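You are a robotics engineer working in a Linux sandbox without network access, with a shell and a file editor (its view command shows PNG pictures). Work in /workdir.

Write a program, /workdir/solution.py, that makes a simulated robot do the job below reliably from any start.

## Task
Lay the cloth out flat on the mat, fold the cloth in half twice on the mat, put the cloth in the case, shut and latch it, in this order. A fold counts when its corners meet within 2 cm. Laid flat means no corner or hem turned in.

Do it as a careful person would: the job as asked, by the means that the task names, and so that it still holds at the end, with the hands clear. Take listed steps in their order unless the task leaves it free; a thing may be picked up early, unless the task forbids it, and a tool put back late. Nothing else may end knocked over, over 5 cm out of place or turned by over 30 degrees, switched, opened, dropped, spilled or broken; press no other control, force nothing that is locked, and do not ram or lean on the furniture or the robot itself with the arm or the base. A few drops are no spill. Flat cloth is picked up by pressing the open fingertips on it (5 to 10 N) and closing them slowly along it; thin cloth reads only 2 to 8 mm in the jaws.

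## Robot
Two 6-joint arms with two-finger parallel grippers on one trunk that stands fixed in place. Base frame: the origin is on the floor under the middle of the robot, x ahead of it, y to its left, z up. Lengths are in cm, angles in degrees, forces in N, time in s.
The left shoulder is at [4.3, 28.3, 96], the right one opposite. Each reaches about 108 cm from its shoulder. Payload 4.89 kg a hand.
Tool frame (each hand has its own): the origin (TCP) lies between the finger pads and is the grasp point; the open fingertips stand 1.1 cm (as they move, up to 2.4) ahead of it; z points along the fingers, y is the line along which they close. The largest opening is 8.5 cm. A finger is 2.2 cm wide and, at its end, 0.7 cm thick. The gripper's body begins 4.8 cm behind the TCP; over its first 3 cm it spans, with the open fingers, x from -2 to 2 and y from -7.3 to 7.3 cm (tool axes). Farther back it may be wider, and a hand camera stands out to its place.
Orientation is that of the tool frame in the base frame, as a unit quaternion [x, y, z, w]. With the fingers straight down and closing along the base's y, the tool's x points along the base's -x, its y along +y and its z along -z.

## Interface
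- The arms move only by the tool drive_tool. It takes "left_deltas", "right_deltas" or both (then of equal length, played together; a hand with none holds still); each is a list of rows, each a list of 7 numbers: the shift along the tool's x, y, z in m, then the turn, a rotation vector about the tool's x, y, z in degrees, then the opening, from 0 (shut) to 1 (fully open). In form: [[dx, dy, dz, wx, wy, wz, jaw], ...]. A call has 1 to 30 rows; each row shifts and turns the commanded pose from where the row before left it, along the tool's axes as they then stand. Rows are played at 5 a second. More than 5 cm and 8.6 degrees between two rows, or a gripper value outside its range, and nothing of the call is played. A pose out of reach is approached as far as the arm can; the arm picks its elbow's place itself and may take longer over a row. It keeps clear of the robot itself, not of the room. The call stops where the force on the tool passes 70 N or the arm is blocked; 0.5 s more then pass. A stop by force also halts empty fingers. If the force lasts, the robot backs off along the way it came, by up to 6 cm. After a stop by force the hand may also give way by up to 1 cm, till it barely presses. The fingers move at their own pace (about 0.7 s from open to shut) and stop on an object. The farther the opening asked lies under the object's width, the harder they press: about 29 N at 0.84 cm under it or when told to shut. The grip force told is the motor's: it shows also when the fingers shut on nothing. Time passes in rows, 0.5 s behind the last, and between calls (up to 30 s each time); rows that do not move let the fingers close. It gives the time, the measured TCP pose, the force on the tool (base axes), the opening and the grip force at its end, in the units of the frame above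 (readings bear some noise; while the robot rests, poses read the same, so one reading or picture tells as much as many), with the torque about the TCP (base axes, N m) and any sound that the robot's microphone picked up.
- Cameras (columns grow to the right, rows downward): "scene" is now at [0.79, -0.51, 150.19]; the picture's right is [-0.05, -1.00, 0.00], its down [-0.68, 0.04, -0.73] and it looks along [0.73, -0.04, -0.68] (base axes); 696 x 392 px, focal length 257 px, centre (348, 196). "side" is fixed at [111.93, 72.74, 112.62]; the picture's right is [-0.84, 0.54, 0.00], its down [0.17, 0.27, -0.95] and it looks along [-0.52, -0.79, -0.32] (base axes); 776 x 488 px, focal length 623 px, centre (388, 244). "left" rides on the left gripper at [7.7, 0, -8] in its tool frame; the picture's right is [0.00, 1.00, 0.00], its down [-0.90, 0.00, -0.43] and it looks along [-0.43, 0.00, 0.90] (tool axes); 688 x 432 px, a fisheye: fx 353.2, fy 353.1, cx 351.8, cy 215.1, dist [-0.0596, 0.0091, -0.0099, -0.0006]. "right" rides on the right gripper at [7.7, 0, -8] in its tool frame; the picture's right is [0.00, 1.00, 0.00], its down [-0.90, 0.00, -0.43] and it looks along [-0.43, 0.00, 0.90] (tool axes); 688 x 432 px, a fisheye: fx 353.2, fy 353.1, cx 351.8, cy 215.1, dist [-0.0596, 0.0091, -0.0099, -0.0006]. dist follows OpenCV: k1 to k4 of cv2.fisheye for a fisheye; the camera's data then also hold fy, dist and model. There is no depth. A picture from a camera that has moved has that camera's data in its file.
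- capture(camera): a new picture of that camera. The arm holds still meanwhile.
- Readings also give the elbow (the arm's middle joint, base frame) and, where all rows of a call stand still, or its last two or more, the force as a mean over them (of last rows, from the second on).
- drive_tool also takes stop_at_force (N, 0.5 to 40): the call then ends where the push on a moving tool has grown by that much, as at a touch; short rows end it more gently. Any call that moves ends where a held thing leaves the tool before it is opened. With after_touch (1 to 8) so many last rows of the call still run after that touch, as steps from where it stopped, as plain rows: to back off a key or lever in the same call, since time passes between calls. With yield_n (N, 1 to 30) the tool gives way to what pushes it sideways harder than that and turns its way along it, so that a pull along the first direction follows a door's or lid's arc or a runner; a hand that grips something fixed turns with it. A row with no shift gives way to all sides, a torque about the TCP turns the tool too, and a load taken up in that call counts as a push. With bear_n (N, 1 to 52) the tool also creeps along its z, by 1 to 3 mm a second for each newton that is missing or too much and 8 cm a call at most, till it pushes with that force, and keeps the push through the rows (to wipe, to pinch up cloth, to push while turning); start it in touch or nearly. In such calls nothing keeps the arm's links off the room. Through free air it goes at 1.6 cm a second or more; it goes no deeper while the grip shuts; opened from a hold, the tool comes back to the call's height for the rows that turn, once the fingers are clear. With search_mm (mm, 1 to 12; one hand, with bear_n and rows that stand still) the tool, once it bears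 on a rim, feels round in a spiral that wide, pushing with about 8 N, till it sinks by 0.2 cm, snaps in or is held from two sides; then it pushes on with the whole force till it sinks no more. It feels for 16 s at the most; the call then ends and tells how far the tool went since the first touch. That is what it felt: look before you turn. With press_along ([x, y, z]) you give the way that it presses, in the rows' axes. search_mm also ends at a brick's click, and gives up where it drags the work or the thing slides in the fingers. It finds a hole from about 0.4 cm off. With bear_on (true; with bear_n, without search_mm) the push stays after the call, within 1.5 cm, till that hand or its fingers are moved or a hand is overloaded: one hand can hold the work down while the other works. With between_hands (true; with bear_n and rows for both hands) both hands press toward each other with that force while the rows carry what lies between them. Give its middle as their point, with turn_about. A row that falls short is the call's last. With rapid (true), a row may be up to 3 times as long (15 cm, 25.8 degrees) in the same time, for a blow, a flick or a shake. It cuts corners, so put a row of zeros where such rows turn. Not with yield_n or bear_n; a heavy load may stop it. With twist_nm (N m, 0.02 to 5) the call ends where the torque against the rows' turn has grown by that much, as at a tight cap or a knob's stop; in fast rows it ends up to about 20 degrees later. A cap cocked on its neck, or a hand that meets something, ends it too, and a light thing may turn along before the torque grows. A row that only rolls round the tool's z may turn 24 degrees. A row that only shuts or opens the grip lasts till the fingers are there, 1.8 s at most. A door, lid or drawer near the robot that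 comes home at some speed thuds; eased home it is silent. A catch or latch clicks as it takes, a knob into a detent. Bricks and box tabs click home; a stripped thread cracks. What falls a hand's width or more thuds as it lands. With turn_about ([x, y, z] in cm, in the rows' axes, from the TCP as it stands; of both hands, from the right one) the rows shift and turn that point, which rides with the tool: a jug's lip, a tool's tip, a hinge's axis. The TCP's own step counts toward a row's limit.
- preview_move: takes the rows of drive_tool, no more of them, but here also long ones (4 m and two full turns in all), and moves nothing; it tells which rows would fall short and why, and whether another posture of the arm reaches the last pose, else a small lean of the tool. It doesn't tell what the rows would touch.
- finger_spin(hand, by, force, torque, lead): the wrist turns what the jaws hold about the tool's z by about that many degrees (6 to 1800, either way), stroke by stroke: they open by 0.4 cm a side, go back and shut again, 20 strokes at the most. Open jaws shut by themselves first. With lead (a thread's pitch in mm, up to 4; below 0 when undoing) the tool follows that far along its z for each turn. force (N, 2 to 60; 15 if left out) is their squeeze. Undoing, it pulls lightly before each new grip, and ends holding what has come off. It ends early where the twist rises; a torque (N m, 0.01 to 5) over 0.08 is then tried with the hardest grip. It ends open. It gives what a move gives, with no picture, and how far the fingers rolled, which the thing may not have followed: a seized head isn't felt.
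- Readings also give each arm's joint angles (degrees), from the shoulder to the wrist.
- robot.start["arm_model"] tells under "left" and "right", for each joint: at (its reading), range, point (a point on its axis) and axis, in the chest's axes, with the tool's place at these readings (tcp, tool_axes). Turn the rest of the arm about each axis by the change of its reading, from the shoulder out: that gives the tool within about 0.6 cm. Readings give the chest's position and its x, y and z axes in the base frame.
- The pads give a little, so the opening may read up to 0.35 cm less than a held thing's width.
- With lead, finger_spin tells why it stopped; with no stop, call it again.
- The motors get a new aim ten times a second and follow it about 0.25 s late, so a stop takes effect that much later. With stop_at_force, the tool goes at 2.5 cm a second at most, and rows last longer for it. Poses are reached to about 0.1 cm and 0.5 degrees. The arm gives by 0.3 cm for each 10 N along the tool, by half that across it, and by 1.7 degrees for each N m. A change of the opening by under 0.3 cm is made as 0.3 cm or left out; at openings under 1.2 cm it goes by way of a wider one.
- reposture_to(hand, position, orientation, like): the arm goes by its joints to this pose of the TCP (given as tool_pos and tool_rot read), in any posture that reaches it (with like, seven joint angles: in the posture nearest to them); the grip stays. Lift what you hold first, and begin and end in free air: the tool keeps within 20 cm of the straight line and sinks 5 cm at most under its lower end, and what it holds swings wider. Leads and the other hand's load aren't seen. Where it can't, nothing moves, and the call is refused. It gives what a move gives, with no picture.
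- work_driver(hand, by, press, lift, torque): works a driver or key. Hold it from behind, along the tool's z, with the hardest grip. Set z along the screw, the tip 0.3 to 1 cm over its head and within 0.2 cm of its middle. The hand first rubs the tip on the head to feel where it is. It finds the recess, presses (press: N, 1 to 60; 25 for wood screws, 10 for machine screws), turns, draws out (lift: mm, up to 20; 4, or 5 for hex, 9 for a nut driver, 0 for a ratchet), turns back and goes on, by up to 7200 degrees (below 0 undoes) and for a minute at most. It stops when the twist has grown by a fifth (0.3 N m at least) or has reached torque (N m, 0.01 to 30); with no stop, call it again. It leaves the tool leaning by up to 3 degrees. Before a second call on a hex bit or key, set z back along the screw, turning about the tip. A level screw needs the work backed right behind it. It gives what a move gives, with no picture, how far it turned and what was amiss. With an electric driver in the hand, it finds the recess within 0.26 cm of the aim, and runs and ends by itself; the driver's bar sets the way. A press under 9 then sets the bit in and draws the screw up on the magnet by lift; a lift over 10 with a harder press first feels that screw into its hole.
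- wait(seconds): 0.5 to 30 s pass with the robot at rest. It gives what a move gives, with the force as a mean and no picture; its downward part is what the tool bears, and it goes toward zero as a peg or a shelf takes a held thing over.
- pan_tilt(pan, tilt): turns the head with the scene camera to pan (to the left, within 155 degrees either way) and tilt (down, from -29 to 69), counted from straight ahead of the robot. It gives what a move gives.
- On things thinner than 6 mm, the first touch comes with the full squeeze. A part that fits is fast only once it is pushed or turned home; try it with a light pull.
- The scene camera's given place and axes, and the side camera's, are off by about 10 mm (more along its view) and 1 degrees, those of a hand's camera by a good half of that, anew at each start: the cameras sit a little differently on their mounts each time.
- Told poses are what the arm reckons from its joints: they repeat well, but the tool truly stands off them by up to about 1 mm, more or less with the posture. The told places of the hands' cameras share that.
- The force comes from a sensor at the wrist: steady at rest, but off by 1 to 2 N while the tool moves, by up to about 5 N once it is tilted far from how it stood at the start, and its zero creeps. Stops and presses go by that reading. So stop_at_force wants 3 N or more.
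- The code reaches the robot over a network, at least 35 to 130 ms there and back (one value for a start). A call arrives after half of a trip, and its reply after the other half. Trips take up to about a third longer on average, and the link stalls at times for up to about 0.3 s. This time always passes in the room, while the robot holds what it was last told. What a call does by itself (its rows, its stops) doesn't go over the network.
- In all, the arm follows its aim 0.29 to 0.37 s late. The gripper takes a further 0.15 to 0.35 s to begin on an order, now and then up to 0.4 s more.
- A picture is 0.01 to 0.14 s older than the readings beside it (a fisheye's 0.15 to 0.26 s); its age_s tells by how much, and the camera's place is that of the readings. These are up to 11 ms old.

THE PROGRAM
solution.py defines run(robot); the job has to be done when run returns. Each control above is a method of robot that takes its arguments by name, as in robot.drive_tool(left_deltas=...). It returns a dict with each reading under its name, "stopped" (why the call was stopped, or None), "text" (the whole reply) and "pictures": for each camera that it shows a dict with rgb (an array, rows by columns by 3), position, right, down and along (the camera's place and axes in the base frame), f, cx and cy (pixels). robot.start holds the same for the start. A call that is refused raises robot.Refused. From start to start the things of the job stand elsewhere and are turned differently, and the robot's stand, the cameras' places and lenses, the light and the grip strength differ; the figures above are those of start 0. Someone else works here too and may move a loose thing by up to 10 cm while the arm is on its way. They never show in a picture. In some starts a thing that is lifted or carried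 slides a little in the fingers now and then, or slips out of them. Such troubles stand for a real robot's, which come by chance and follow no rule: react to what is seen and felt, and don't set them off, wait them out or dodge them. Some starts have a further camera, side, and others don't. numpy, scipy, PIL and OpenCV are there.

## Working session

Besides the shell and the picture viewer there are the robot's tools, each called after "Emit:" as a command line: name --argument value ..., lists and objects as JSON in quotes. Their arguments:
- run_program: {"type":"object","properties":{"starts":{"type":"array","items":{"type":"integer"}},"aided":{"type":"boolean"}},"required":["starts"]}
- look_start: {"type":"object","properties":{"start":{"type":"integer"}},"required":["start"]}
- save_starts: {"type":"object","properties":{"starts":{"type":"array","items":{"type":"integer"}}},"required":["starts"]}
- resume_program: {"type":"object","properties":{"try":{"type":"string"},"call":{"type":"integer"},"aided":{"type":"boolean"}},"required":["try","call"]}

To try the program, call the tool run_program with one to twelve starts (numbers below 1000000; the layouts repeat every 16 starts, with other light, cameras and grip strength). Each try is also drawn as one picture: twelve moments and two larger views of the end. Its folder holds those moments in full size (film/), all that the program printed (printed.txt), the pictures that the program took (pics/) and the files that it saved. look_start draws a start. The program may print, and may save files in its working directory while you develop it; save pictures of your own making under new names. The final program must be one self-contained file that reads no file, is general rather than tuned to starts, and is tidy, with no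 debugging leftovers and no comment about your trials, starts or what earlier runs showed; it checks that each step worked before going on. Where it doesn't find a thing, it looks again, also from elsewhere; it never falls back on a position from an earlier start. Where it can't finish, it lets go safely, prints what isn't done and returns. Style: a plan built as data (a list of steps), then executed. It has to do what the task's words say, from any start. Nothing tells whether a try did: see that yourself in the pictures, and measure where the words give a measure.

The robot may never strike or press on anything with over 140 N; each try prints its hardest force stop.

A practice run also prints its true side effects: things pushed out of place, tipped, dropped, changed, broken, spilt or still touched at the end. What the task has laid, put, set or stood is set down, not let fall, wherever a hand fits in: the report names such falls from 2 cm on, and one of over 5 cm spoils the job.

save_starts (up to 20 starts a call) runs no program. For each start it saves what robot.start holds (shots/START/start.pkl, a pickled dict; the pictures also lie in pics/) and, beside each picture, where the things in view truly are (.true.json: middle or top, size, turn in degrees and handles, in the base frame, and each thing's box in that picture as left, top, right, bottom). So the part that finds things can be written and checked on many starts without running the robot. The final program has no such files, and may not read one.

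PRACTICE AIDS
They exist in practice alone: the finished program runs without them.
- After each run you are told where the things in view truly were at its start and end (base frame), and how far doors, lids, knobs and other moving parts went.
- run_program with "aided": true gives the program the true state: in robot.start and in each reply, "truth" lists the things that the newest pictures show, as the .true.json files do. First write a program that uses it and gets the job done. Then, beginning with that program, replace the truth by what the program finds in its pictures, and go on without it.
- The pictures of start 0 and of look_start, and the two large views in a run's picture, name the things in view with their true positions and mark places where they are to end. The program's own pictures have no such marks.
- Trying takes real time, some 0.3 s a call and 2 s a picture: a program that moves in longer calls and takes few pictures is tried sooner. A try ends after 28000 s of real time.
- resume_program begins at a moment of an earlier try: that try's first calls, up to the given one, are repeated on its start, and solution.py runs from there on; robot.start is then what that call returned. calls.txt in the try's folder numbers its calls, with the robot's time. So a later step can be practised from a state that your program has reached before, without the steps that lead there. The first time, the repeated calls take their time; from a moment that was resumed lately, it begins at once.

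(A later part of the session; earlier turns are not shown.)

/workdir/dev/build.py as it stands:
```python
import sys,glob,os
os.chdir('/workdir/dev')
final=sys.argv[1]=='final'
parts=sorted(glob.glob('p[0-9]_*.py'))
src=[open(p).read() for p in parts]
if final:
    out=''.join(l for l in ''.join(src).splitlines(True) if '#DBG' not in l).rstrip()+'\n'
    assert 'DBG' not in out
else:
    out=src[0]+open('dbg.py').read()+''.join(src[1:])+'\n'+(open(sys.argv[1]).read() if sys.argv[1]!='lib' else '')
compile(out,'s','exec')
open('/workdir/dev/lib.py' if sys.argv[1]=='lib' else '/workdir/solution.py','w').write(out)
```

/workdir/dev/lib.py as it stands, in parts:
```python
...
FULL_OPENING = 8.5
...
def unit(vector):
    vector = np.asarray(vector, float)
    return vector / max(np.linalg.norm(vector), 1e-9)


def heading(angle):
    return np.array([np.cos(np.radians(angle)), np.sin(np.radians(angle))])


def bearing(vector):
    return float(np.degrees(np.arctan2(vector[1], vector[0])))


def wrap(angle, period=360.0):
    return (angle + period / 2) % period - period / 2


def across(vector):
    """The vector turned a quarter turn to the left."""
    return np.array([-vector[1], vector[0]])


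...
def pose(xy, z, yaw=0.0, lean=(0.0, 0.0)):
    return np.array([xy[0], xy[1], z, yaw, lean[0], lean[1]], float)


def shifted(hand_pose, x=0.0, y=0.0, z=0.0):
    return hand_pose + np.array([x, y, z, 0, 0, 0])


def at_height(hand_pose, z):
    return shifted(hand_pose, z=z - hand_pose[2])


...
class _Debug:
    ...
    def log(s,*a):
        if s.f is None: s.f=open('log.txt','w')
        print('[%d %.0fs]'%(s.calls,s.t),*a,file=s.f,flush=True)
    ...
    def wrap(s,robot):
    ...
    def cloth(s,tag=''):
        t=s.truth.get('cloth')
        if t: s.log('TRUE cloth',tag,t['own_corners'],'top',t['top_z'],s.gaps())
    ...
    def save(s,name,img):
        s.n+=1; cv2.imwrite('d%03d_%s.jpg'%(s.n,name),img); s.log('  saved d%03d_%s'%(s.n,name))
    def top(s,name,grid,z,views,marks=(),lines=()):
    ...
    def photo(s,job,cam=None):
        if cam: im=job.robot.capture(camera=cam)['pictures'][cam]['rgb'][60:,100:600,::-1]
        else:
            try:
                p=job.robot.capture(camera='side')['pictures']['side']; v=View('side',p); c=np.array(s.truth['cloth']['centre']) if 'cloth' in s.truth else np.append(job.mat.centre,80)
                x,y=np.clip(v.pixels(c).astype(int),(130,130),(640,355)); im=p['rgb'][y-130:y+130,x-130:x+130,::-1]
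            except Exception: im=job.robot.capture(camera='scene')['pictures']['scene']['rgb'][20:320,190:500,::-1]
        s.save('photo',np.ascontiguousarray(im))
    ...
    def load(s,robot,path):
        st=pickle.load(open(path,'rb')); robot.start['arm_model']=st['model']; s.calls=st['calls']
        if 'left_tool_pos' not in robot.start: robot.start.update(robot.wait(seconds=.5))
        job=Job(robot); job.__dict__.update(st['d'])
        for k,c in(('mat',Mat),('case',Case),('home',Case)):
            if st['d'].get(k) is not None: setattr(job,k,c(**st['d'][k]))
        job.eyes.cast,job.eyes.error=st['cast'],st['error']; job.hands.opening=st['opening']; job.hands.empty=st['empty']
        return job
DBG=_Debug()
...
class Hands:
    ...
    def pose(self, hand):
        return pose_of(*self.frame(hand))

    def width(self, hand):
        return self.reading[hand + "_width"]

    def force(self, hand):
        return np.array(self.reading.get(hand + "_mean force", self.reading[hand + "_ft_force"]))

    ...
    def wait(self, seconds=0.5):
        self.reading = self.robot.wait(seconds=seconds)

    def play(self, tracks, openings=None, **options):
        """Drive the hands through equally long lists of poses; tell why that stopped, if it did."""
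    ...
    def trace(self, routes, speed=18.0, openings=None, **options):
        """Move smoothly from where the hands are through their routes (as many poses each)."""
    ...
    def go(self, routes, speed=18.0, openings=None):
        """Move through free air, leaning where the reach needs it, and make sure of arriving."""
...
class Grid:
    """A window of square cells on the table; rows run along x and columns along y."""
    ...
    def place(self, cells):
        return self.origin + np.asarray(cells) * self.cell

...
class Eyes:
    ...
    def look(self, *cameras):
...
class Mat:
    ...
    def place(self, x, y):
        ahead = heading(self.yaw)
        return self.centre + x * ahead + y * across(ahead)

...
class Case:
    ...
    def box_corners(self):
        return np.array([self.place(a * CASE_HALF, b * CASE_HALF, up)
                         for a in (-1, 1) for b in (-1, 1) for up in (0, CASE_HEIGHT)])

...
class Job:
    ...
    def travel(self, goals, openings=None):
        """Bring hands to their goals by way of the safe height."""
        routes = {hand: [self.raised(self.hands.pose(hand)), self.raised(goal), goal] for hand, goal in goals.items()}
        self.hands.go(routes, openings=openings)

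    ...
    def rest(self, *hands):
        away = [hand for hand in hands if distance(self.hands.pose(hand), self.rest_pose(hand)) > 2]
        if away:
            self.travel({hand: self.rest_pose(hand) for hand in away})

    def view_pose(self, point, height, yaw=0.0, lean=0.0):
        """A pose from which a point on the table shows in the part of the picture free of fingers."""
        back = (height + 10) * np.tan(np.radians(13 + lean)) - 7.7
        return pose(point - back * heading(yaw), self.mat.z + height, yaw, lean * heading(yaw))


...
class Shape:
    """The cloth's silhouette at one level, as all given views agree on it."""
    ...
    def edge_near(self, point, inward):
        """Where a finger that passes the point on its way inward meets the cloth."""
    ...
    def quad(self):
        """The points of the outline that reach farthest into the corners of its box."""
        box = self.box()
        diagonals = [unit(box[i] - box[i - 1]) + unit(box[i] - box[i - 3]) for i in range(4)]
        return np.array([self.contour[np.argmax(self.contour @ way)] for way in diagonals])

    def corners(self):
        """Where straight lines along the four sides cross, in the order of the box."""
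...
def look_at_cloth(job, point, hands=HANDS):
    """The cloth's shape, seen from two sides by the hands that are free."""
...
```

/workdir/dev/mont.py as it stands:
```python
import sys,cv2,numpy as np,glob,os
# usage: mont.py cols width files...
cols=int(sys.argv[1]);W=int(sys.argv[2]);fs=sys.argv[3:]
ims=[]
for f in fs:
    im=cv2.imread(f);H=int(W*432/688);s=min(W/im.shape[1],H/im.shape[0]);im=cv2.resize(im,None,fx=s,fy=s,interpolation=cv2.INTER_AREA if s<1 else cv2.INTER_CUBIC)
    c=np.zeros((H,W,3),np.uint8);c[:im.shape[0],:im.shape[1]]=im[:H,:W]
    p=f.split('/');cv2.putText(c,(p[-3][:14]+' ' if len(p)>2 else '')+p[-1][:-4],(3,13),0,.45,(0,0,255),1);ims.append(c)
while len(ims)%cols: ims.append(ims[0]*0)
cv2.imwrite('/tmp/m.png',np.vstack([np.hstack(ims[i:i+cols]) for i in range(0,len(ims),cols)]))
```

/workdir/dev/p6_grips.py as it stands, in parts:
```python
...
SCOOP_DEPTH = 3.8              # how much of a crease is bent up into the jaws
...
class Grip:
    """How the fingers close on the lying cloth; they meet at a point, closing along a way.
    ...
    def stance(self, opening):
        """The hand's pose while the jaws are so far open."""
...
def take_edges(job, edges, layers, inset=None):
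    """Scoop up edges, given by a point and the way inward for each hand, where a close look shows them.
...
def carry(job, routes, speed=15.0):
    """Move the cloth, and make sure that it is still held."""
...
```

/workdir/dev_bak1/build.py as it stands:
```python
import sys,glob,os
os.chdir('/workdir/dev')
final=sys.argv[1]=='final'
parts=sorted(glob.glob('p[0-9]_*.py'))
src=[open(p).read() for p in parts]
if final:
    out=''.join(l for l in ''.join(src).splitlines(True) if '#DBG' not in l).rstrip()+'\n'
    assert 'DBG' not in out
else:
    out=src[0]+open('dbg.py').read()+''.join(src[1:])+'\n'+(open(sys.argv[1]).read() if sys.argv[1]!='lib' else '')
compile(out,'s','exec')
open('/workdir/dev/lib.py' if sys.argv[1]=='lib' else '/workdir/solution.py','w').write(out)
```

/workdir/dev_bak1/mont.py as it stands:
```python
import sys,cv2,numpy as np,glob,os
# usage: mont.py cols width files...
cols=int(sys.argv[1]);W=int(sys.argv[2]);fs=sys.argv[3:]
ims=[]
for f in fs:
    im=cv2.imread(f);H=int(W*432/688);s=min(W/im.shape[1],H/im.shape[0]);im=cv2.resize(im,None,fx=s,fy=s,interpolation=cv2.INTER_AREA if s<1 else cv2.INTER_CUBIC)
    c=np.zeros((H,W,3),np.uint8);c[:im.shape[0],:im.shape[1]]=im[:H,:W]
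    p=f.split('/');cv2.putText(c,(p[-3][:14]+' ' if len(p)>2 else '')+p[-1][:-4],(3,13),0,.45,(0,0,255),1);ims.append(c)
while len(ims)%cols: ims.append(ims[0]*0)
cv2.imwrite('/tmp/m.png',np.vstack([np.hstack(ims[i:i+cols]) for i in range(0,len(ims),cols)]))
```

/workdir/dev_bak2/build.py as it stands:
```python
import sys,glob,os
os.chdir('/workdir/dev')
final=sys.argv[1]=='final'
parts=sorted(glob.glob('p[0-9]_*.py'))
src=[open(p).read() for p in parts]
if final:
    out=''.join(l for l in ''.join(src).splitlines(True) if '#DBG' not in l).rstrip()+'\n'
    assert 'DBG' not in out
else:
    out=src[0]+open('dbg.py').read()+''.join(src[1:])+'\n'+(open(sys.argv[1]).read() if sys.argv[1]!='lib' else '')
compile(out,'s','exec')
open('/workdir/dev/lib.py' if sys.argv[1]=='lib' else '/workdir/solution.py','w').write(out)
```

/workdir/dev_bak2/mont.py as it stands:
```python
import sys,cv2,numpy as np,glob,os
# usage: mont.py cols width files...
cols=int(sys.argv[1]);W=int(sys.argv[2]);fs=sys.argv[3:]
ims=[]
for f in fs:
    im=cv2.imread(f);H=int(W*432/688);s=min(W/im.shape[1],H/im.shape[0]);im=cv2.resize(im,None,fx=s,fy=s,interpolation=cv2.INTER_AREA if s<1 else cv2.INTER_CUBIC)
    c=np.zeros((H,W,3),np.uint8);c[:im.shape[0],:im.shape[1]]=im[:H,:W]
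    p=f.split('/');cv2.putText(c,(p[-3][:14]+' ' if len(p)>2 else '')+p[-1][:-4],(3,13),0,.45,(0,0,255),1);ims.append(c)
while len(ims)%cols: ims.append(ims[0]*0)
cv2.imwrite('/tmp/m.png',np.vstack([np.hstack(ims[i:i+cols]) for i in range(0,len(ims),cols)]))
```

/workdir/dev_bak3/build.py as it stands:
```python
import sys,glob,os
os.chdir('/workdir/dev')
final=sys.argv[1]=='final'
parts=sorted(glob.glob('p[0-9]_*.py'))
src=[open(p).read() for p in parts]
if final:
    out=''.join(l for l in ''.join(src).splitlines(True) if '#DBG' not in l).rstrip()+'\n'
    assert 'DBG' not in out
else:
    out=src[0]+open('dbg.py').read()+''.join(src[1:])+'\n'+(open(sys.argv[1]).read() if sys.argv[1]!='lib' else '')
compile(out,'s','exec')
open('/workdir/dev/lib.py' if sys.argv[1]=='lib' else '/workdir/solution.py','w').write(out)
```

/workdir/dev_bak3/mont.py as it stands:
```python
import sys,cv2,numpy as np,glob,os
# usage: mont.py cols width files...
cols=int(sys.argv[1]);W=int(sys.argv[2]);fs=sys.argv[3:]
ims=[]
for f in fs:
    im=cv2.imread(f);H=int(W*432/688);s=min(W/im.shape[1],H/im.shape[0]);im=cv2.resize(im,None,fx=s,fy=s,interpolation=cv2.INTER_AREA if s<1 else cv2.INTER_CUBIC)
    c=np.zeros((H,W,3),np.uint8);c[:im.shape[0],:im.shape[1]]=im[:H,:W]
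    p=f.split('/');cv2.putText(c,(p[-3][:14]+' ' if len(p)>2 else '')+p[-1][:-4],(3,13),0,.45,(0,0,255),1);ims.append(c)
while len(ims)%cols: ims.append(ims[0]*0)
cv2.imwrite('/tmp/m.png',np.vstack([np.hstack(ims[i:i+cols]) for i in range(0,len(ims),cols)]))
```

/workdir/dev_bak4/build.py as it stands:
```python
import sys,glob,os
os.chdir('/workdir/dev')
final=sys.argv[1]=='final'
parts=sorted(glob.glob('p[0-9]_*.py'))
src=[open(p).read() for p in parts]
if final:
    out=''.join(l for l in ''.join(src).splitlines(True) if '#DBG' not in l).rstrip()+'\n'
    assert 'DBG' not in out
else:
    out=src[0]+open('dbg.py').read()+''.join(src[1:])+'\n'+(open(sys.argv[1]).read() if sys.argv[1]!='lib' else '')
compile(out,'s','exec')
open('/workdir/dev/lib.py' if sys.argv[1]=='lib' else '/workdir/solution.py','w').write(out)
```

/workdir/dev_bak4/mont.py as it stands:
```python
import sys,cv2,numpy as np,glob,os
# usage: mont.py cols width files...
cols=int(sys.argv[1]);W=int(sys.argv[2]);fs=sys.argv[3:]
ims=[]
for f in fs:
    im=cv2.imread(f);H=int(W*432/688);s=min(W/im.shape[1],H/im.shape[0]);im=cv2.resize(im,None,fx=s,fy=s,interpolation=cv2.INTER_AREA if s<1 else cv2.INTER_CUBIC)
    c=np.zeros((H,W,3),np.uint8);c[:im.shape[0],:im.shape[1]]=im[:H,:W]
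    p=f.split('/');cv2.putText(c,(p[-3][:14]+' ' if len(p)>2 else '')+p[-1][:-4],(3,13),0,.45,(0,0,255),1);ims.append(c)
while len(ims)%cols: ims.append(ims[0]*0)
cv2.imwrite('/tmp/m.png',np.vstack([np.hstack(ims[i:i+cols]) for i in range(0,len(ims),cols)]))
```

```bash
cd /workdir; grep -v "  view\|saved\|drive" runs/083_start53/log.txt | cut -c1-230 | tail -n +8; python3 dev/mont.py 5 360 $(ls runs/083_start53/d0*.jpg | tail -n +6)
```

```text
[174 338s] GRIP [('left', 0, 4.3, array([85. , 11.1]), 0.16, True), ('right', 0, 4.3, array([ 84.4, -12.3]), 0.2, True)]
[174 338s] TRUE cloth pinched [[96.0, -14.6, 74.3], [72.3, -13.5, 74.3], [73.9, 14.1, 74.3], [97.5, 12.4, 74.3]] top 76.9 d01,12,23,30,02,13=[23.7 27.6 23.7 27.  36.2 36.1] open 0.89
[177 338s]   halves after left [84.95 11.1 ] [array([11.29, 12.13]), array([11.22, 12.07])]
[177 338s]   halves after right [ 84.35 -12.24] [array([12.33, 12.  ]), array([12.35, 12.24])]
[178 342s] TRUE cloth lifted [[85.4, -14.7, 76.3], [85.2, -13.9, 76.0], [85.7, 13.7, 77.0], [87.3, 12.2, 76.3]] top 89.6 d01,12,23,30,02,13=[ 0.9 27.6  2.3 27.  28.4 26.2] open 0.12
[180 345s] TRUE cloth before comb [[65.7, -14.3, 75.9], [65.5, -13.5, 75.5], [67.9, 13.8, 76.4], [68.2, 12.5, 75.7]] top 89.2 d01,12,23,30,02,13=[ 0.9 27.4  1.5 26.9 28.2 26.1] open 0.12
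[183 350s] TRUE cloth fold 1 [[74.9, -14.0, 74.3], [74.6, -13.3, 74.3], [75.6, 14.4, 74.3], [74.7, 13.2, 74.3]] top 76.5 d01,12,23,30,02,13=[ 0.8 27.7  1.5 27.2 28.4 26.5] open 0.49
[184 350s] STEP fold the cloth again
[185 355s] TRUE cloth lifted [[84.2, -14.4, 76.4], [84.0, -13.5, 76.0], [84.8, 14.0, 76.5], [84.5, 12.6, 75.6]] top 89.7 d01,12,23,30,02,13=[ 1.  27.5  1.7 27.  28.4 26.1] open 0.12
[187 360s] TRUE cloth turned [[91.8, -15.5, 75.8], [91.0, -15.7, 75.5], [63.6, -14.0, 76.1], [65.0, -14.3, 75.1]] top 89.1 d01,12,23,30,02,13=[ 0.9 27.5  1.7 26.8 28.2 26. ] open 0.13
[189 364s] TRUE cloth down [[91.8, -10.6, 74.3], [91.2, -10.9, 74.3], [63.6, -10.8, 74.2], [64.7, -10.7, 74.1]] top 76.8 d01,12,23,30,02,13=[ 0.7 27.6  1.1 27.1 28.2 26.5] open 0.49
[191 366s] TRUE cloth drawn [[88.1, -6.6, 74.3], [87.4, -6.9, 74.3], [60.3, -6.7, 72.3], [61.3, -6.4, 72.8]] top 76.8 d01,12,23,30,02,13=[ 0.8 27.2  1.2 26.8 27.9 26.1] open 0.48
[193 371s] TRUE cloth released [[88.1, -6.6, 74.3], [87.4, -6.9, 74.3], [60.7, -6.8, 71.9], [61.4, -6.6, 72.6]] top 75.3 d01,12,23,30,02,13=[ 0.8 26.8  1.  26.8 27.5 26.1] open 0.51
[201 386s] TRUE cloth at brink [[88.1, -6.6, 74.3], [87.4, -6.9, 74.3], [60.7, -6.8, 71.9], [61.4, -6.6, 72.6]] top 75.3 d01,12,23,30,02,13=[ 0.8 26.8  1.  26.8 27.5 26.1] open 0.51
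[201 386s] places [ 5.03 -4.92] [ 4.74 -5.11] [2.51 3.51] brink [63.13 -0.17]
[202 389s] TRUE cloth under [[88.1, -6.6, 74.3], [87.4, -6.9, 74.3], [60.7, -6.8, 71.9], [61.4, -6.6, 72.6]] top 75.3 d01,12,23,30,02,13=[ 0.8 26.8  1.  26.8 27.5 26.1] open 0.51
[202 389s] force [-0.4 -0.2 -0.5] [-3.  -1.5  2.3]
[204 391s] TRUE cloth brushed [[88.1, -6.6, 74.3], [87.4, -6.9, 74.3], [60.0, -6.7, 75.0], [61.0, -6.6, 74.6]] top 75.7 d01,12,23,30,02,13=[ 0.8 27.4  1.1 27.1 28.1 26.4] open 0.51
[206 394s] FACE [0.2, 0.2] [array([63.14,  4.6 , 76.41]), array([63.09, -5.25, 76.36])]
[206 394s] TRUE cloth face [[88.0, -6.6, 74.3], [87.1, -7.1, 74.3], [60.5, -6.4, 77.6], [61.5, -6.4, 77.0]] top 78.0 d01,12,23,30,02,13=[ 1.  26.8  1.2 26.6 27.7 25.8] open 0.49
[209 400s] TRUE cloth hanging [[66.9, -7.5, 76.5], [66.9, -7.8, 77.4], [67.4, -6.2, 104.8], [67.1, -6.1, 103.9]] top 104.8 d01,12,23,30,02,13=[ 0.9 27.5  1.  27.4 28.3 26.6] open 0.06
[209 400s] hand z 102.15568713267474
[214 408s] TRUE cloth half laid [[73.5, -7.3, 74.4], [74.6, -8.0, 74.4], [83.2, -6.2, 86.3], [83.3, -6.1, 85.4]] top 86.3 d01,12,23,30,02,13=[ 1.3 14.8  0.9 14.8 15.4 14.2] open 0.29
[214 408s] ends [73.43  5.47 73.63 -7.33] [array([83.57,  4.87, 83.67]), array([83.64, -5.03, 83.64])]
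[215 412s] TRUE cloth over [[73.5, -7.3, 74.4], [74.6, -8.0, 74.4], [73.9, -7.0, 77.4], [74.7, -6.9, 76.7]] top 77.4 d01,12,23,30,02,13=[1.3 3.2 1.1 2.6 3.  2.6] open 0.26
[215 412s] hands [array([74.97,  3.99, 75.64]), array([75.98, -5.85, 75.67])]
[218 416s] TRUE cloth laid [[73.0, -7.2, 74.3], [74.6, -8.0, 74.3], [73.3, -7.5, 74.5], [73.7, -7.1, 74.4]] top 76.1 d01,12,23,30,02,13=[1.8 1.4 0.6 0.7 0.5 1.3] open 0.26
[218 416s] held [1.51 2.51] [3.13 3.26]
[222 421s] TRUE cloth look [[73.0, -7.2, 74.3], [74.6, -8.0, 74.3], [73.3, -7.5, 74.5], [73.7, -7.1, 74.4]] top 76.1 d01,12,23,30,02,13=[1.8 1.4 0.6 0.7 0.5 1.3] open 0.26
[222 421s] area 200
[222 421s] folded? 2 [-0.03  0.29  0.99 -0.12] gaps [0.41 0.25 0.29 0.56] out 0.18
[222 421s] STEP put the cloth in the case
```

View /tmp/m.png

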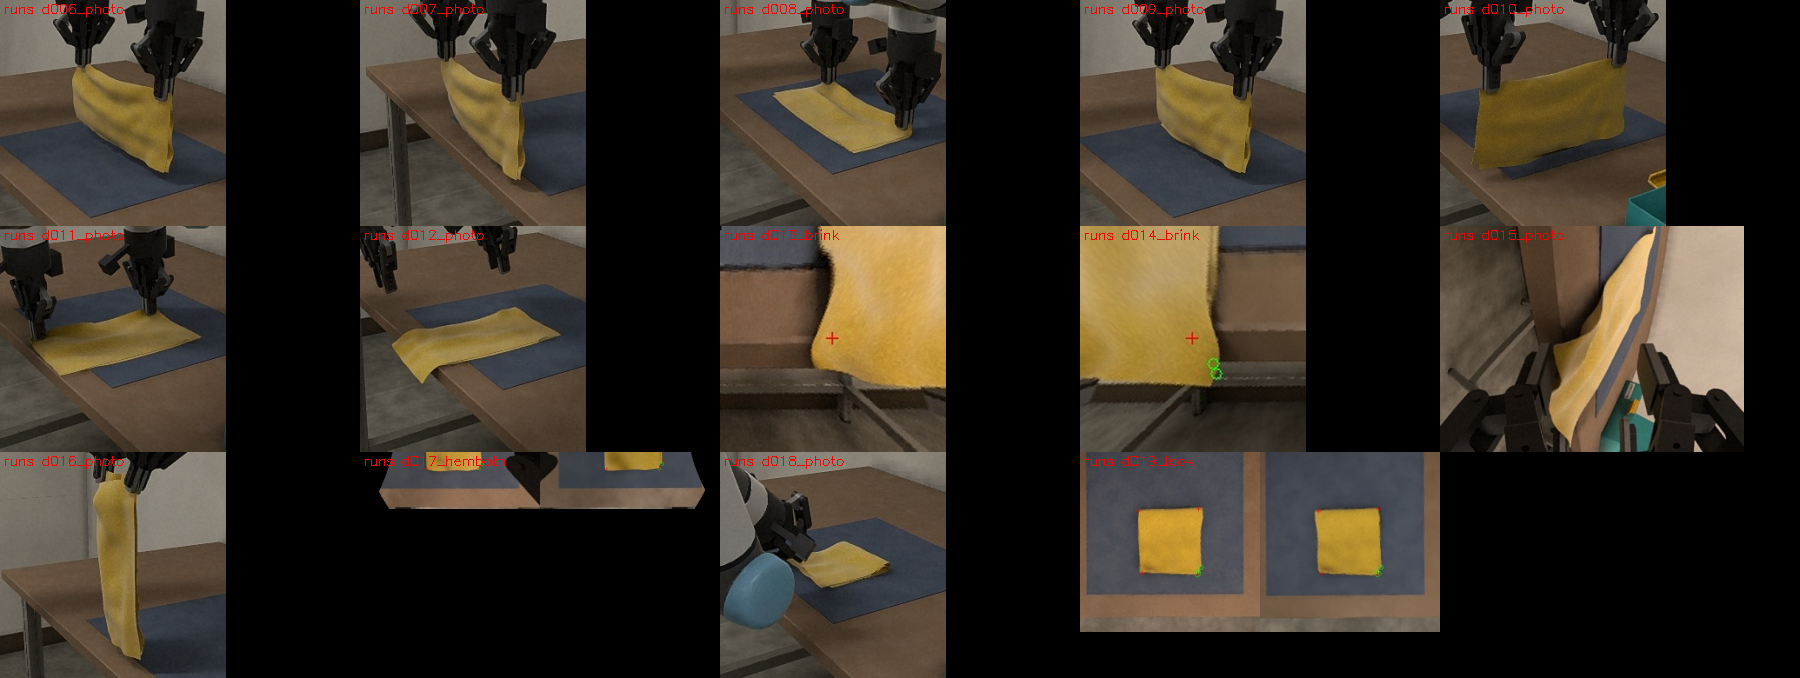

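```bash
cd /workdir/dev; ls ../runs/083_start53/state*; cat > e49.py <<'E'
def run(robot):
    job=DBG.load(DBG.wrap(robot), '/workdir/runs/083_start53/state_6_222.pkl')
    hands=job.hands
    shape=look_at_cloth(job, job.mat.place(-6,0))
    c=shape.corners(); inward=across(unit(c[1]-c[2])); along=unit(c[1]-c[2])
    edge=shape.edge_near(c[2]+3.0*along,inward)
    grip=Grip(job,'left',edge+SCOOP_DEPTH*inward,inward,SCOOP_DEPTH+.7,4,-60)
    watch=pose(edge+2*inward-9.5*along,job.mat.z+2.5,-90,(0,38))
    watch=pose(edge+2*inward-7*along,job.mat.z+1.5,90,(0,45))
    job.travel({'left':shifted(grip.stance(grip.width),z=4),'right':watch},{'left':grip.width,'right':8.5})
    def shot(tag):
        hands.wait(.5)
        im=job.robot.capture(camera='right')['pictures']['right']['rgb'][60:330,200:500,::-1]
        DBG.save('s',cv2.resize(im,None,fx=2,fy=2)); DBG.cloth(tag); DBG.log(hands.pose('left'),hands.width('left'),hands.force('left'),hands.reading['left_ft_torque'])
    shot('before')
    first=grip.stance(grip.width)
    hands.go({'left':shifted(first,z=.7)})
    press={"bear_n": 20, "bear_on": True}
    hands.play({'left':[hands.pose('left')]*8},**press)
    shot('landed')
    sunk=hands.pose('left')[2]-first[2]
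    for shares in ((.9,.8,.75),(.65,.55,.5),(.4,.3,.25),(.15,.05,0,0,0)):
        shares=np.array(shares)
        hands.play({'left':[shifted(grip.stance(s*grip.width),z=sunk) for s in shares]},{'left':shares*grip.width},**press)
        shot(shares[-1])
    hands.trace({'left':[shifted(hands.pose('left'),z=3)]},6); shot('up')
    job.rest('right')
    hands.trace({'left':[shifted(hands.pose('left'),-3,0,z=11)]},6); DBG.photo(job); DBG.cloth('hang'); DBG.log(hands.pose('left'))
E
python3 build.py e49.py
```

```text
../runs/083_start53/state_4_158.pkl
../runs/083_start53/state_5_184.pkl
../runs/083_start53/state_6_222.pkl
```

Emit:
resume_program --try "083_start53" --call 222 --aided true

```text
start 53: the program ran to its end; ended at 459 s after 29 calls; force stops 0; side effects: lc cloth is still touched; picture: runs/084_start53/film.png
truly, at the start (base frame, cm): cloth middle [83.2, 34.0, 75.6], its own corners [[90.8, 39.0, 74.1], [88.7, 31.2, 74.1], [74.1, 25.0, 74.1], [86.0, 38.8, 79.0]], 30% lying open; mat top [86.0, 0.0, 74.2], turned -90.0 degrees; case top [76.9, -27.3, 74.5], turned 7.0 degrees; case lid middle [75.2, -14.4, 88.9], turned to 112.0 degrees (shut 0.0, open 112.0); case middle [77.0, -27.8, 77.0], turned 7.0 degrees; case latch middle [78.4, -38.6, 78.4], turned to 75.0 degrees (shut 0.0, open 75.0)
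truly, at the end (base frame, cm): cloth middle [80.0, -2.5, 82.0], its own corners [[79.8, -6.9, 74.4], [81.4, -7.1, 76.2], [79.5, -8.3, 77.6], [80.2, -7.9, 77.3]], 10% lying open; mat top [86.0, 0.0, 74.2], turned -90.0 degrees; case top [81.2, -44.9, 74.4], turned -180.0 degrees; case latch middle [81.2, -33.6, 78.4], turned to 75.0 degrees (shut 0.0, open 75.0); case lid middle [81.2, -58.1, 88.7], turned to 112.0 degrees (shut 0.0, open 112.0); case middle [81.2, -44.5, 76.9], turned -180.0 degrees
truly, parts that move: case lid turns from 0 (shut) to 112 (open) degrees: 112 at the start, 112 to 112 on the way, 112 at the end; case latch turns from 0 (shut) to 75 (open) degrees: 75 at the start, 75 to 75 on the way, 75 at the end
```

```bash
cd /workdir; grep -v "  view\|saved\|drive" runs/084_start53/log.txt | cut -c1-230 ; python3 dev/mont.py 4 450 $(ls runs/084_start53/d0*.jpg | tail -n +2)
```

```text
[226 423s] TRUE cloth look [[73.0, -7.2, 74.3], [74.6, -8.0, 74.3], [73.3, -7.5, 74.5], [73.7, -7.1, 74.4]] top 76.1 d01,12,23,30,02,13=[1.8 1.4 0.6 0.7 0.5 1.3] open 0.26
[226 423s] area 200
[229 430s] TRUE cloth before [[73.0, -7.2, 74.3], [74.6, -8.0, 74.3], [73.3, -7.5, 74.5], [73.7, -7.1, 74.4]] top 76.1 d01,12,23,30,02,13=[1.8 1.4 0.6 0.7 0.5 1.3] open 0.26
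[229 430s] [ 86.17  -4.75  77.92 -87.46  -2.08 -16.32] 4.52 [-0.01 -0.33  0.72] [0.08, -0.02, -0.01]
[233 435s] TRUE cloth landed [[73.0, -7.2, 74.3], [74.6, -8.0, 74.3], [73.5, -7.7, 74.5], [73.7, -7.1, 74.5]] top 76.0 d01,12,23,30,02,13=[1.8 1.2 0.6 0.7 0.7 1.3] open 0.26
[233 435s] [ 86.33  -5.08  74.19 -87.87  -2.47 -15.98] 4.8 [ 1.37  6.94 18.61] [0.18, -0.1, 0.04]
[236 437s] TRUE cloth 0.75 [[73.1, -7.2, 74.3], [74.6, -8.0, 74.3], [73.9, -7.9, 74.5], [74.1, -7.3, 74.5]] top 76.0 d01,12,23,30,02,13=[1.7 0.7 0.6 1.  1.1 0.9] open 0.26
[236 437s] [ 86.06  -5.02  74.41 -88.28  -2.2  -16.3 ] 3.64 [13.16  2.87 18.01] [0.16, -0.71, -0.03]
[239 440s] TRUE cloth 0.5 [[73.1, -7.2, 74.3], [74.6, -8.0, 74.3], [73.9, -7.9, 74.5], [74.1, -7.3, 74.5]] top 76.3 d01,12,23,30,02,13=[1.7 0.7 0.6 1.  1.1 0.9] open 0.26
[239 440s] [ 85.13  -5.04  74.58 -88.03  -5.66 -16.29] 2.44 [16.51  0.1  17.55] [-0.05, -0.71, -0.08]
[242 443s] TRUE cloth 0.25 [[72.9, -7.1, 74.3], [74.6, -8.0, 74.3], [73.6, -7.8, 74.5], [73.8, -7.2, 74.4]] top 76.4 d01,12,23,30,02,13=[1.9 1.  0.6 0.9 1.  1.1] open 0.25
[242 443s] [ 84.46  -4.95  74.59 -87.7   -7.64 -16.59] 1.44 [16.39  0.4  19.21] [0.07, -0.64, -0.08]
[245 446s] TRUE cloth 0.0 [[72.3, -6.8, 74.3], [74.2, -7.8, 74.3], [73.0, -7.4, 74.5], [73.2, -6.9, 74.4]] top 76.5 d01,12,23,30,02,13=[2.1 1.3 0.5 0.9 0.9 1.3] open 0.24
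[245 446s] [ 83.85  -4.93  74.59 -87.95  -7.85 -16.09] 1.24 [14.57 -0.36 18.39] [0.06, -0.48, -0.08]
[248 449s] TRUE cloth up [[71.5, -6.3, 74.3], [73.3, -7.4, 74.3], [72.8, -7.3, 74.5], [72.9, -6.8, 74.5]] top 78.3 d01,12,23,30,02,13=[2.1 0.5 0.5 1.5 1.7 0.7] open 0.23
[248 449s] [ 83.07  -4.99  76.28 -87.78  -9.22 -16.06] 1.08 [-0.39 -0.54 -0.91] [0.04, -0.04, -0.03]
[251 459s] TRUE cloth hang [[79.8, -6.9, 74.4], [81.4, -7.1, 76.2], [79.5, -8.3, 77.6], [80.3, -7.9, 77.3]] top 89.4 d01,12,23,30,02,13=[2.4 2.6 0.9 3.1 3.5 1.7] open 0.10
[251 459s] [ 80.14  -4.98  87.43 -87.78  -9.22 -16.06]
```

View /tmp/m.png

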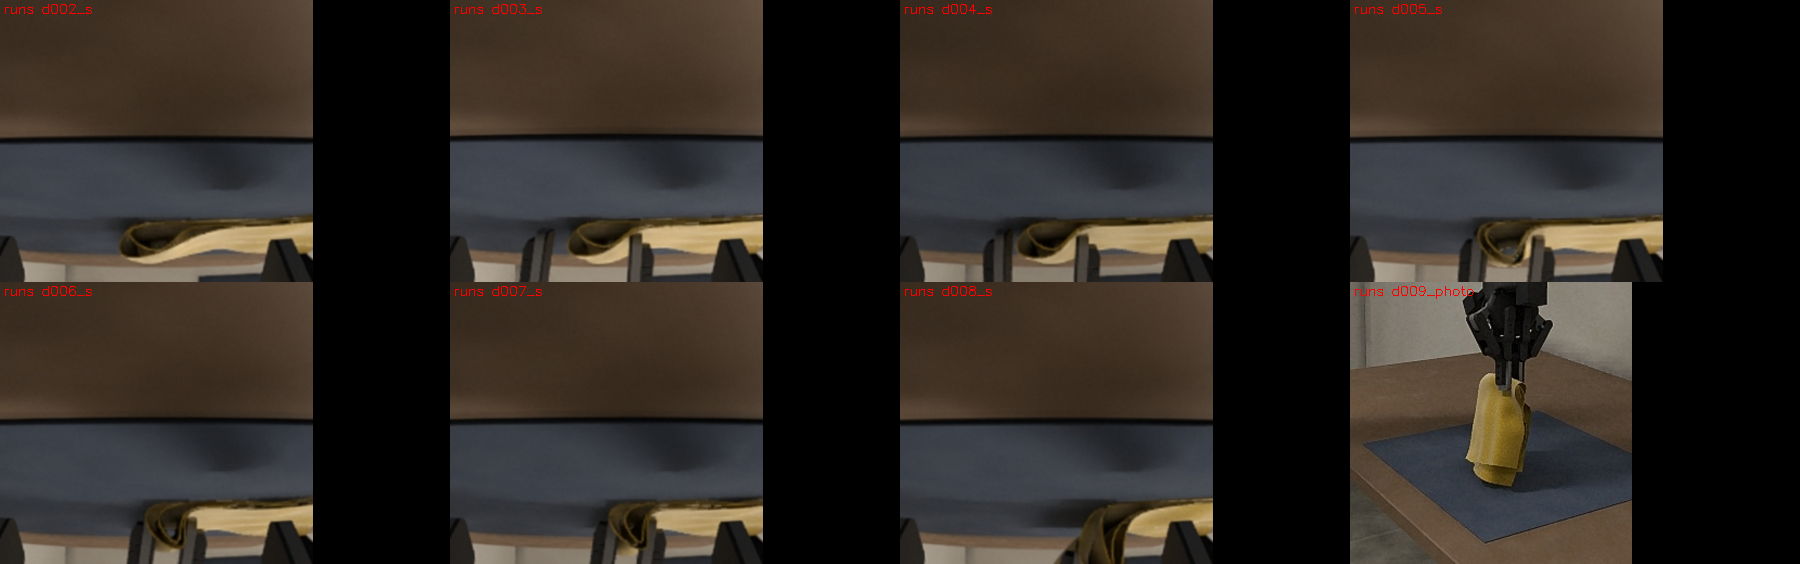

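```bash
cd /workdir/dev; cat > e50.py <<'E'
def run(robot):
    job=DBG.load(DBG.wrap(robot), '/workdir/runs/083_start53/state_6_222.pkl')
    hands=job.hands
    shape=look_at_cloth(job, job.mat.place(-6,0))
    c=shape.corners(); inward=unit(c[1]-c[3]); tip=shape.quad()[3]
    job.rest('left')
    case=job.case
    global SCOOP_DEPTH; SCOOP_DEPTH=4.5
    grip=take_edges(job,{'right':(tip,inward)},4)['right']
    DBG.cloth("scooped"); DBG.photo(job, "right")
    tail=heading(case.yaw-135); yaw=grip.yaw+wrap(bearing(tail)-bearing(inward))
    held=4.0; drop=job.side*.707-held
    def inside(back, height, lean=0.0):
        return pose(case.centre + back * tail, case.z + 0.4 + height, yaw, lean * tail)
    carry(job, {"right": [pose(grip.point + ahead * inward, job.mat.z + height, grip.yaw) for ahead, height in ((1, 4), (3, 9))]}, 8)
    DBG.cloth("half"); DBG.photo(job)
    carry(job, {"right": [pose(grip.point + ahead * inward, job.mat.z + height, grip.yaw) for ahead, height in ((6, drop - 1), (7, drop + 3))]}, 8)
    DBG.cloth("hanging"); DBG.photo(job); DBG.log(hands.pose('right'))
    entry=inside(5,drop+8)
    carry(job, {"right": [at_height(hands.pose("right"), job.safe_z - 4), at_height(entry, job.safe_z - 4)]}, 15)
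    DBG.cloth("above"); DBG.photo(job)
    end=held-job.side*.354
    carry(job, {"right": [inside(6,drop+1), inside(3,drop-2,10), inside(0,drop-6,20)]}, 7)
    DBG.cloth("half down"); DBG.photo(job)
    carry(job, {"right": [inside(end+2,5,22), inside(end,1.5,22)]}, 7)
    DBG.photo(job); DBG.cloth("set down")
    hands.go({"right":inside(end-1,1.7,22)},3,{"right":2.5})
    hands.go({"right": [inside(end - 2, 5, 20), inside(end - 2, 11, 10)]}, 7)
    DBG.photo(job)
    job.travel({"right": job.view_pose(case.centre, 30, -90)}, {"right": FULL_OPENING})
    shape = Shape(job, job.eyes.look("right"), Grid(case.centre, 30, 0.15), case.z + 1.0)
    DBG.cloth("stowed"); DBG.top("stowed", shape.grid, case.z + 1, shape.views, [], [case.box_corners()[[0, 2, 6, 4]]])
E
python3 build.py e50.py
```

```text
(no output)
```

Emit:
resume_program --try "083_start53" --call 222 --aided true

```text
start 53: the program ran to its end; ended at 467 s after 29 calls; force stops 0; side effects: none; picture: runs/085_start53/film.png
truly, at the start (base frame, cm): cloth middle [83.2, 34.0, 75.6], its own corners [[90.8, 39.0, 74.1], [88.7, 31.2, 74.1], [74.1, 25.0, 74.1], [86.0, 38.8, 79.0]], 30% lying open; mat top [86.0, 0.0, 74.2], turned -90.0 degrees; case top [76.9, -27.3, 74.5], turned 7.0 degrees; case lid middle [75.2, -14.4, 88.9], turned to 112.0 degrees (shut 0.0, open 112.0); case middle [77.0, -27.8, 77.0], turned 7.0 degrees; case latch middle [78.4, -38.6, 78.4], turned to 75.0 degrees (shut 0.0, open 75.0)
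truly, at the end (base frame, cm): cloth middle [84.2, -39.1, 76.9], its own corners [[90.6, -26.4, 74.1], [75.3, -40.6, 74.8], [73.3, -40.0, 74.5], [77.2, -40.2, 74.6]], 31% lying open; mat top [86.0, 0.0, 74.2], turned -90.0 degrees; case top [80.2, -43.9, 74.4], turned -179.0 degrees; case lid middle [80.4, -57.0, 88.7], turned to 112.0 degrees (shut 0.0, open 112.0); case latch middle [80.0, -32.5, 78.4], turned to 75.0 degrees (shut 0.0, open 75.0); case middle [80.2, -43.4, 76.9], turned -179.0 degrees
truly, parts that move: case lid turns from 0 (shut) to 112 (open) degrees: 112 at the start, 112 to 112 on the way, 112 at the end; case latch turns from 0 (shut) to 75 (open) degrees: 75 at the start, 75 to 75 on the way, 75 at the end
```

```bash
cd /workdir; grep -v "  view\|saved\|drive" runs/085_start53/log.txt | cut -c1-230 ; python3 dev/mont.py 4 450 $(ls runs/085_start53/d0*.jpg | tail -n +2)
```

```text
[226 423s] TRUE cloth look [[73.0, -7.2, 74.3], [74.6, -8.0, 74.3], [73.3, -7.5, 74.5], [73.7, -7.1, 74.4]] top 76.1 d01,12,23,30,02,13=[1.8 1.4 0.6 0.7 0.5 1.3] open 0.26
[226 423s] area 200
[230 432s]   edge right [73.4 -7.5] [-0.07 -0.07]
[232 437s]   landed [(np.float64(0.02), [-0.33, 0.33, 0.01])]
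[234 442s] GRIP [('right', 4, 5.2, array([76.6, -4.4]), 0.92, True)]
[234 442s] TRUE cloth scooped [[76.1, -4.4, 75.0], [77.0, -5.5, 74.8], [75.7, -4.4, 76.2], [76.2, -4.6, 75.2]] top 76.7 d01,12,23,30,02,13=[1.4 2.2 1.1 0.3 1.3 1.3] open 0.24
[236 444s] TRUE cloth half [[78.3, -2.3, 83.2], [76.2, -6.4, 75.3], [78.0, -2.1, 84.4], [78.4, -2.5, 83.4]] top 84.8 d01,12,23,30,02,13=[ 9.1 10.2  1.1  0.3  1.3  9.3] open 0.24
[238 447s] TRUE cloth hanging [[76.8, -6.7, 74.4], [75.9, -6.8, 75.1], [81.0, 1.0, 93.9], [76.2, -3.8, 75.2]] top 94.0 d01,12,23,30,02,13=[ 1.1 21.  19.9  3.1 21.4  3. ] open 0.19
[239 447s] [ 81.55   0.48  92.61 -45.28   0.11  -0.04]
[240 452s] TRUE cloth above [[94.3, -28.0, 74.1], [76.7, -41.9, 78.5], [85.3, -48.2, 100.5], [78.2, -40.2, 80.1]] top 100.6 d01,12,23,30,02,13=[22.9 24.4 23.  21.1 34.4  2.8] open 0.30
[242 456s] TRUE cloth half down [[91.7, -27.2, 74.1], [77.1, -41.7, 75.4], [81.7, -44.2, 85.1], [79.2, -41.0, 75.5]] top 85.3 d01,12,23,30,02,13=[20.6 11.  10.4 18.7 22.6  2.2] open 0.33
[245 458s] TRUE cloth set down [[91.7, -27.2, 74.1], [76.4, -41.6, 74.9], [77.7, -40.2, 77.1], [78.3, -41.1, 74.5]] top 81.6 d01,12,23,30,02,13=[21.   2.9  2.8 19.3 19.3  2. ] open 0.31
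[251 466s] TRUE cloth stowed [[90.6, -26.4, 74.1], [75.3, -40.6, 74.8], [73.3, -40.0, 74.5], [77.2, -40.2, 74.6]] top 81.5 d01,12,23,30,02,13=[20.9  2.1  3.9 19.2 22.   2. ] open 0.31
```

View /tmp/m.png

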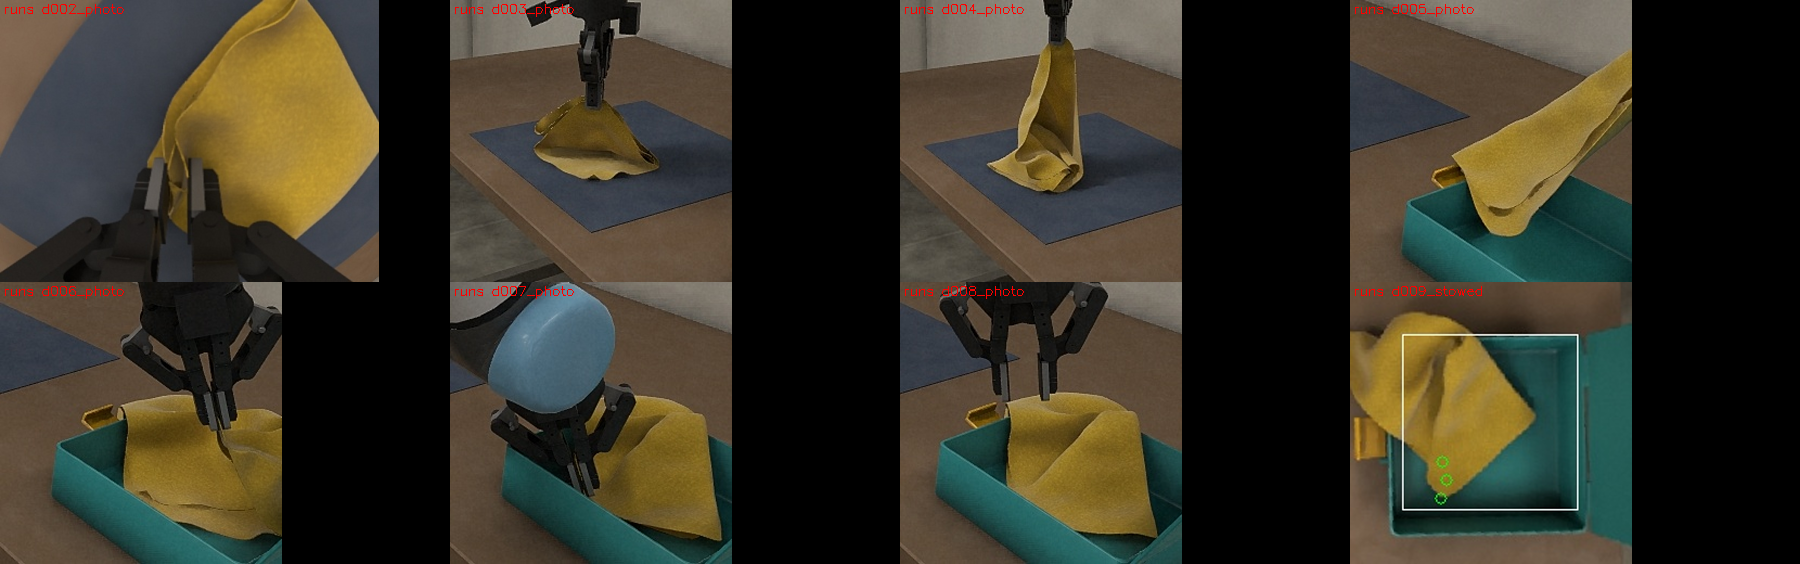

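```bash
cd /workdir/dev; cat > e51.py <<'E'
def run(robot):
    job=DBG.load(DBG.wrap(robot), '/workdir/runs/083_start53/state_6_222.pkl')
    hands=job.hands; z=job.mat.z
    shape=look_at_cloth(job, job.mat.place(-6,0))
    c=shape.corners(); inward=across(unit(c[1]-c[2]))
    job.rest('left')
    def tell(tag):
        DBG.photo(job); DBG.cloth(tag); DBG.log(hands.pose('right'),hands.force('right'))
    def drag(p,path,n,yaw=-90,opening=0):
        st=pose(p,z,yaw)
        job.hands.go({'right':[at_height(hands.pose('right'),z+8),shifted(st,z=4),shifted(st,z=.7)]},openings={'right':opening})
        hands.play({'right':[hands.pose('right')]*9},bear_n=n,bear_on=True)
        tell('pressed')
        zz=hands.pose('right')[2]
        for leg in path:
            hands.trace({'right':[pose(p+np.array(q[:2]),zz,yaw+q[2]) for q in leg]},5,bear_n=n,bear_on=True)
            tell('dragged')
        hands.go({'right':shifted(hands.pose('right'),z=5)})
        tell('off')
    edge=shape.edge_near(c[1:3].mean(0),inward)
    R=7
    arc=[(R*np.sin(a),-R*(1-np.cos(a)),-np.degrees(max(a-11/R*(1-np.exp(-a*R/11)),0))) for a in np.linspace(0,np.pi,9)[1:]]
    th=arc[-1][2]
    line=[(-s,-2*R,-180+(180+th)*np.exp(-s/11)) for s in (3,6,10,14,18)]
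    drag(edge+0.7*inward,[arc[:4],arc[4:],line],6,yaw=60)
    shape=look_at_cloth(job, job.mat.place(-10,-10),['right'])
    drag(shape.middle,[[(1.5,0,0)]],25,yaw=0)
E
python3 build.py e51.py
```

```text
(no output)
```

Emit:
resume_program --try "083_start53" --call 222 --aided true

```text
start 53: the program ran to its end; ended at 466 s after 30 calls; force stops 0; side effects: none; picture: runs/086_start53/film.png
truly, at the start (base frame, cm): cloth middle [83.2, 34.0, 75.6], its own corners [[90.8, 39.0, 74.1], [88.7, 31.2, 74.1], [74.1, 25.0, 74.1], [86.0, 38.8, 79.0]], 30% lying open; mat top [86.0, 0.0, 74.2], turned -90.0 degrees; case top [76.9, -27.3, 74.5], turned 7.0 degrees; case lid middle [75.2, -14.4, 88.9], turned to 112.0 degrees (shut 0.0, open 112.0); case middle [77.0, -27.8, 77.0], turned 7.0 degrees; case latch middle [78.4, -38.6, 78.4], turned to 75.0 degrees (shut 0.0, open 75.0)
truly, at the end (base frame, cm): cloth middle [75.3, -10.0, 74.6], its own corners [[77.1, -0.6, 74.4], [75.6, -1.6, 74.4], [67.3, -3.1, 74.1], [77.1, -1.1, 74.5]], 32% lying open; mat top [86.0, 0.0, 74.2], turned -90.0 degrees; case top [81.2, -44.9, 74.4], turned -180.0 degrees; case latch middle [81.2, -33.6, 78.4], turned to 75.0 degrees (shut 0.0, open 75.0); case middle [81.2, -44.5, 76.9], turned -180.0 degrees
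truly, parts that move: case lid turns from 0 (shut) to 112 (open) degrees: 112 at the start, 112 to 112 on the way, 112 at the end; case latch turns from 0 (shut) to 75 (open) degrees: 75 at the start, 75 to 75 on the way, 75 at the end
```

```bash
cd /workdir; grep -v "  view\|saved\|drive" runs/086_start53/log.txt | cut -c1-230 ; python3 dev/mont.py 5 360 $(ls runs/086_start53/d0*.jpg | tail -n +2)
```

```text
[226 423s] TRUE cloth look [[73.0, -7.2, 74.3], [74.6, -8.0, 74.3], [73.3, -7.5, 74.5], [73.7, -7.1, 74.4]] top 76.1 d01,12,23,30,02,13=[1.8 1.4 0.6 0.7 0.5 1.3] open 0.26
[226 423s] area 201
[230 435s] TRUE cloth pressed [[73.0, -7.2, 74.3], [74.6, -8.0, 74.3], [73.9, -8.0, 74.4], [73.7, -7.1, 74.5]] top 75.9 d01,12,23,30,02,13=[1.8 0.7 0.9 0.7 1.2 1.3] open 0.28
[230 435s] [86.73 -0.67 74.4  60.1   0.95  0.42] [0.12 0.45 4.36]
[232 437s] TRUE cloth dragged [[73.9, -7.3, 74.4], [75.0, -7.8, 74.4], [76.9, -9.7, 74.3], [74.6, -7.2, 74.5]] top 76.6 d01,12,23,30,02,13=[1.2 2.7 3.4 0.7 3.8 0.7] open 0.29
[232 437s] [89.32 -1.45 74.28 56.97  0.24  0.52] [-2.   1.6  6.6]
[234 440s] TRUE cloth dragged [[76.2, -6.1, 74.4], [76.9, -7.1, 74.4], [78.7, -12.6, 74.3], [76.8, -6.3, 74.5]] top 77.1 d01,12,23,30,02,13=[1.2 5.8 6.6 0.6 7.  0.8] open 0.31
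[234 440s] [92.48 -9.   74.27 18.89  0.06  0.36] [-1.2  4.1  5.1]
[236 446s] TRUE cloth dragged [[77.1, -0.6, 74.4], [75.6, -1.6, 74.4], [65.6, -4.0, 74.1], [76.7, -1.1, 74.5]] top 77.9 d01,12,23,30,02,13=[ 1.8 10.3 11.5  0.6 12.   1.2] open 0.32
[236 446s] [  69.02  -15.01   74.29 -105.11    0.26   -0.52] [5.  0.3 5.8]
[238 447s] TRUE cloth off [[77.1, -0.6, 74.4], [75.6, -1.6, 74.4], [65.8, -3.8, 74.1], [76.8, -1.1, 74.5]] top 76.9 d01,12,23,30,02,13=[ 1.8 10.  11.3  0.6 11.7  1.3] open 0.33
[238 447s] [  68.81  -15.     78.97 -105.21   -0.23   -0.46] [0.2 1.2 0.9]
[244 456s] TRUE cloth look [[77.1, -0.6, 74.4], [75.6, -1.6, 74.4], [65.8, -3.8, 74.1], [76.8, -1.1, 74.5]] top 76.9 d01,12,23,30,02,13=[ 1.8 10.  11.3  0.6 11.7  1.3] open 0.33
[244 456s] area 239
[247 463s] TRUE cloth pressed [[77.1, -0.6, 74.4], [75.6, -1.6, 74.4], [65.8, -3.8, 74.1], [76.8, -1.1, 74.6]] top 76.9 d01,12,23,30,02,13=[ 1.8 10.  11.3  0.6 11.7  1.3] open 0.33
[247 463s] [ 74.9  -10.02  74.32  -0.11   0.34  -0.11] [-3.93 -1.87 19.56]
[249 464s] TRUE cloth dragged [[77.1, -0.6, 74.4], [75.6, -1.6, 74.3], [67.3, -3.2, 74.1], [77.1, -1.2, 74.5]] top 76.8 d01,12,23,30,02,13=[ 1.8  8.5 10.   0.6 10.1  1.6] open 0.32
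[249 464s] [76.12 -9.87 74.34  0.   -0.46  0.11] [-8.9  0.2 24.2]
[252 466s] TRUE cloth off [[77.1, -0.6, 74.4], [75.6, -1.6, 74.4], [67.3, -3.1, 74.1], [77.1, -1.1, 74.5]] top 76.8 d01,12,23,30,02,13=[ 1.8  8.4 10.   0.5 10.1  1.6] open 0.32
[252 466s] [76.11 -9.83 79.43  0.   -0.34  0.11] [ 0.6  0.5 -0.2]
```

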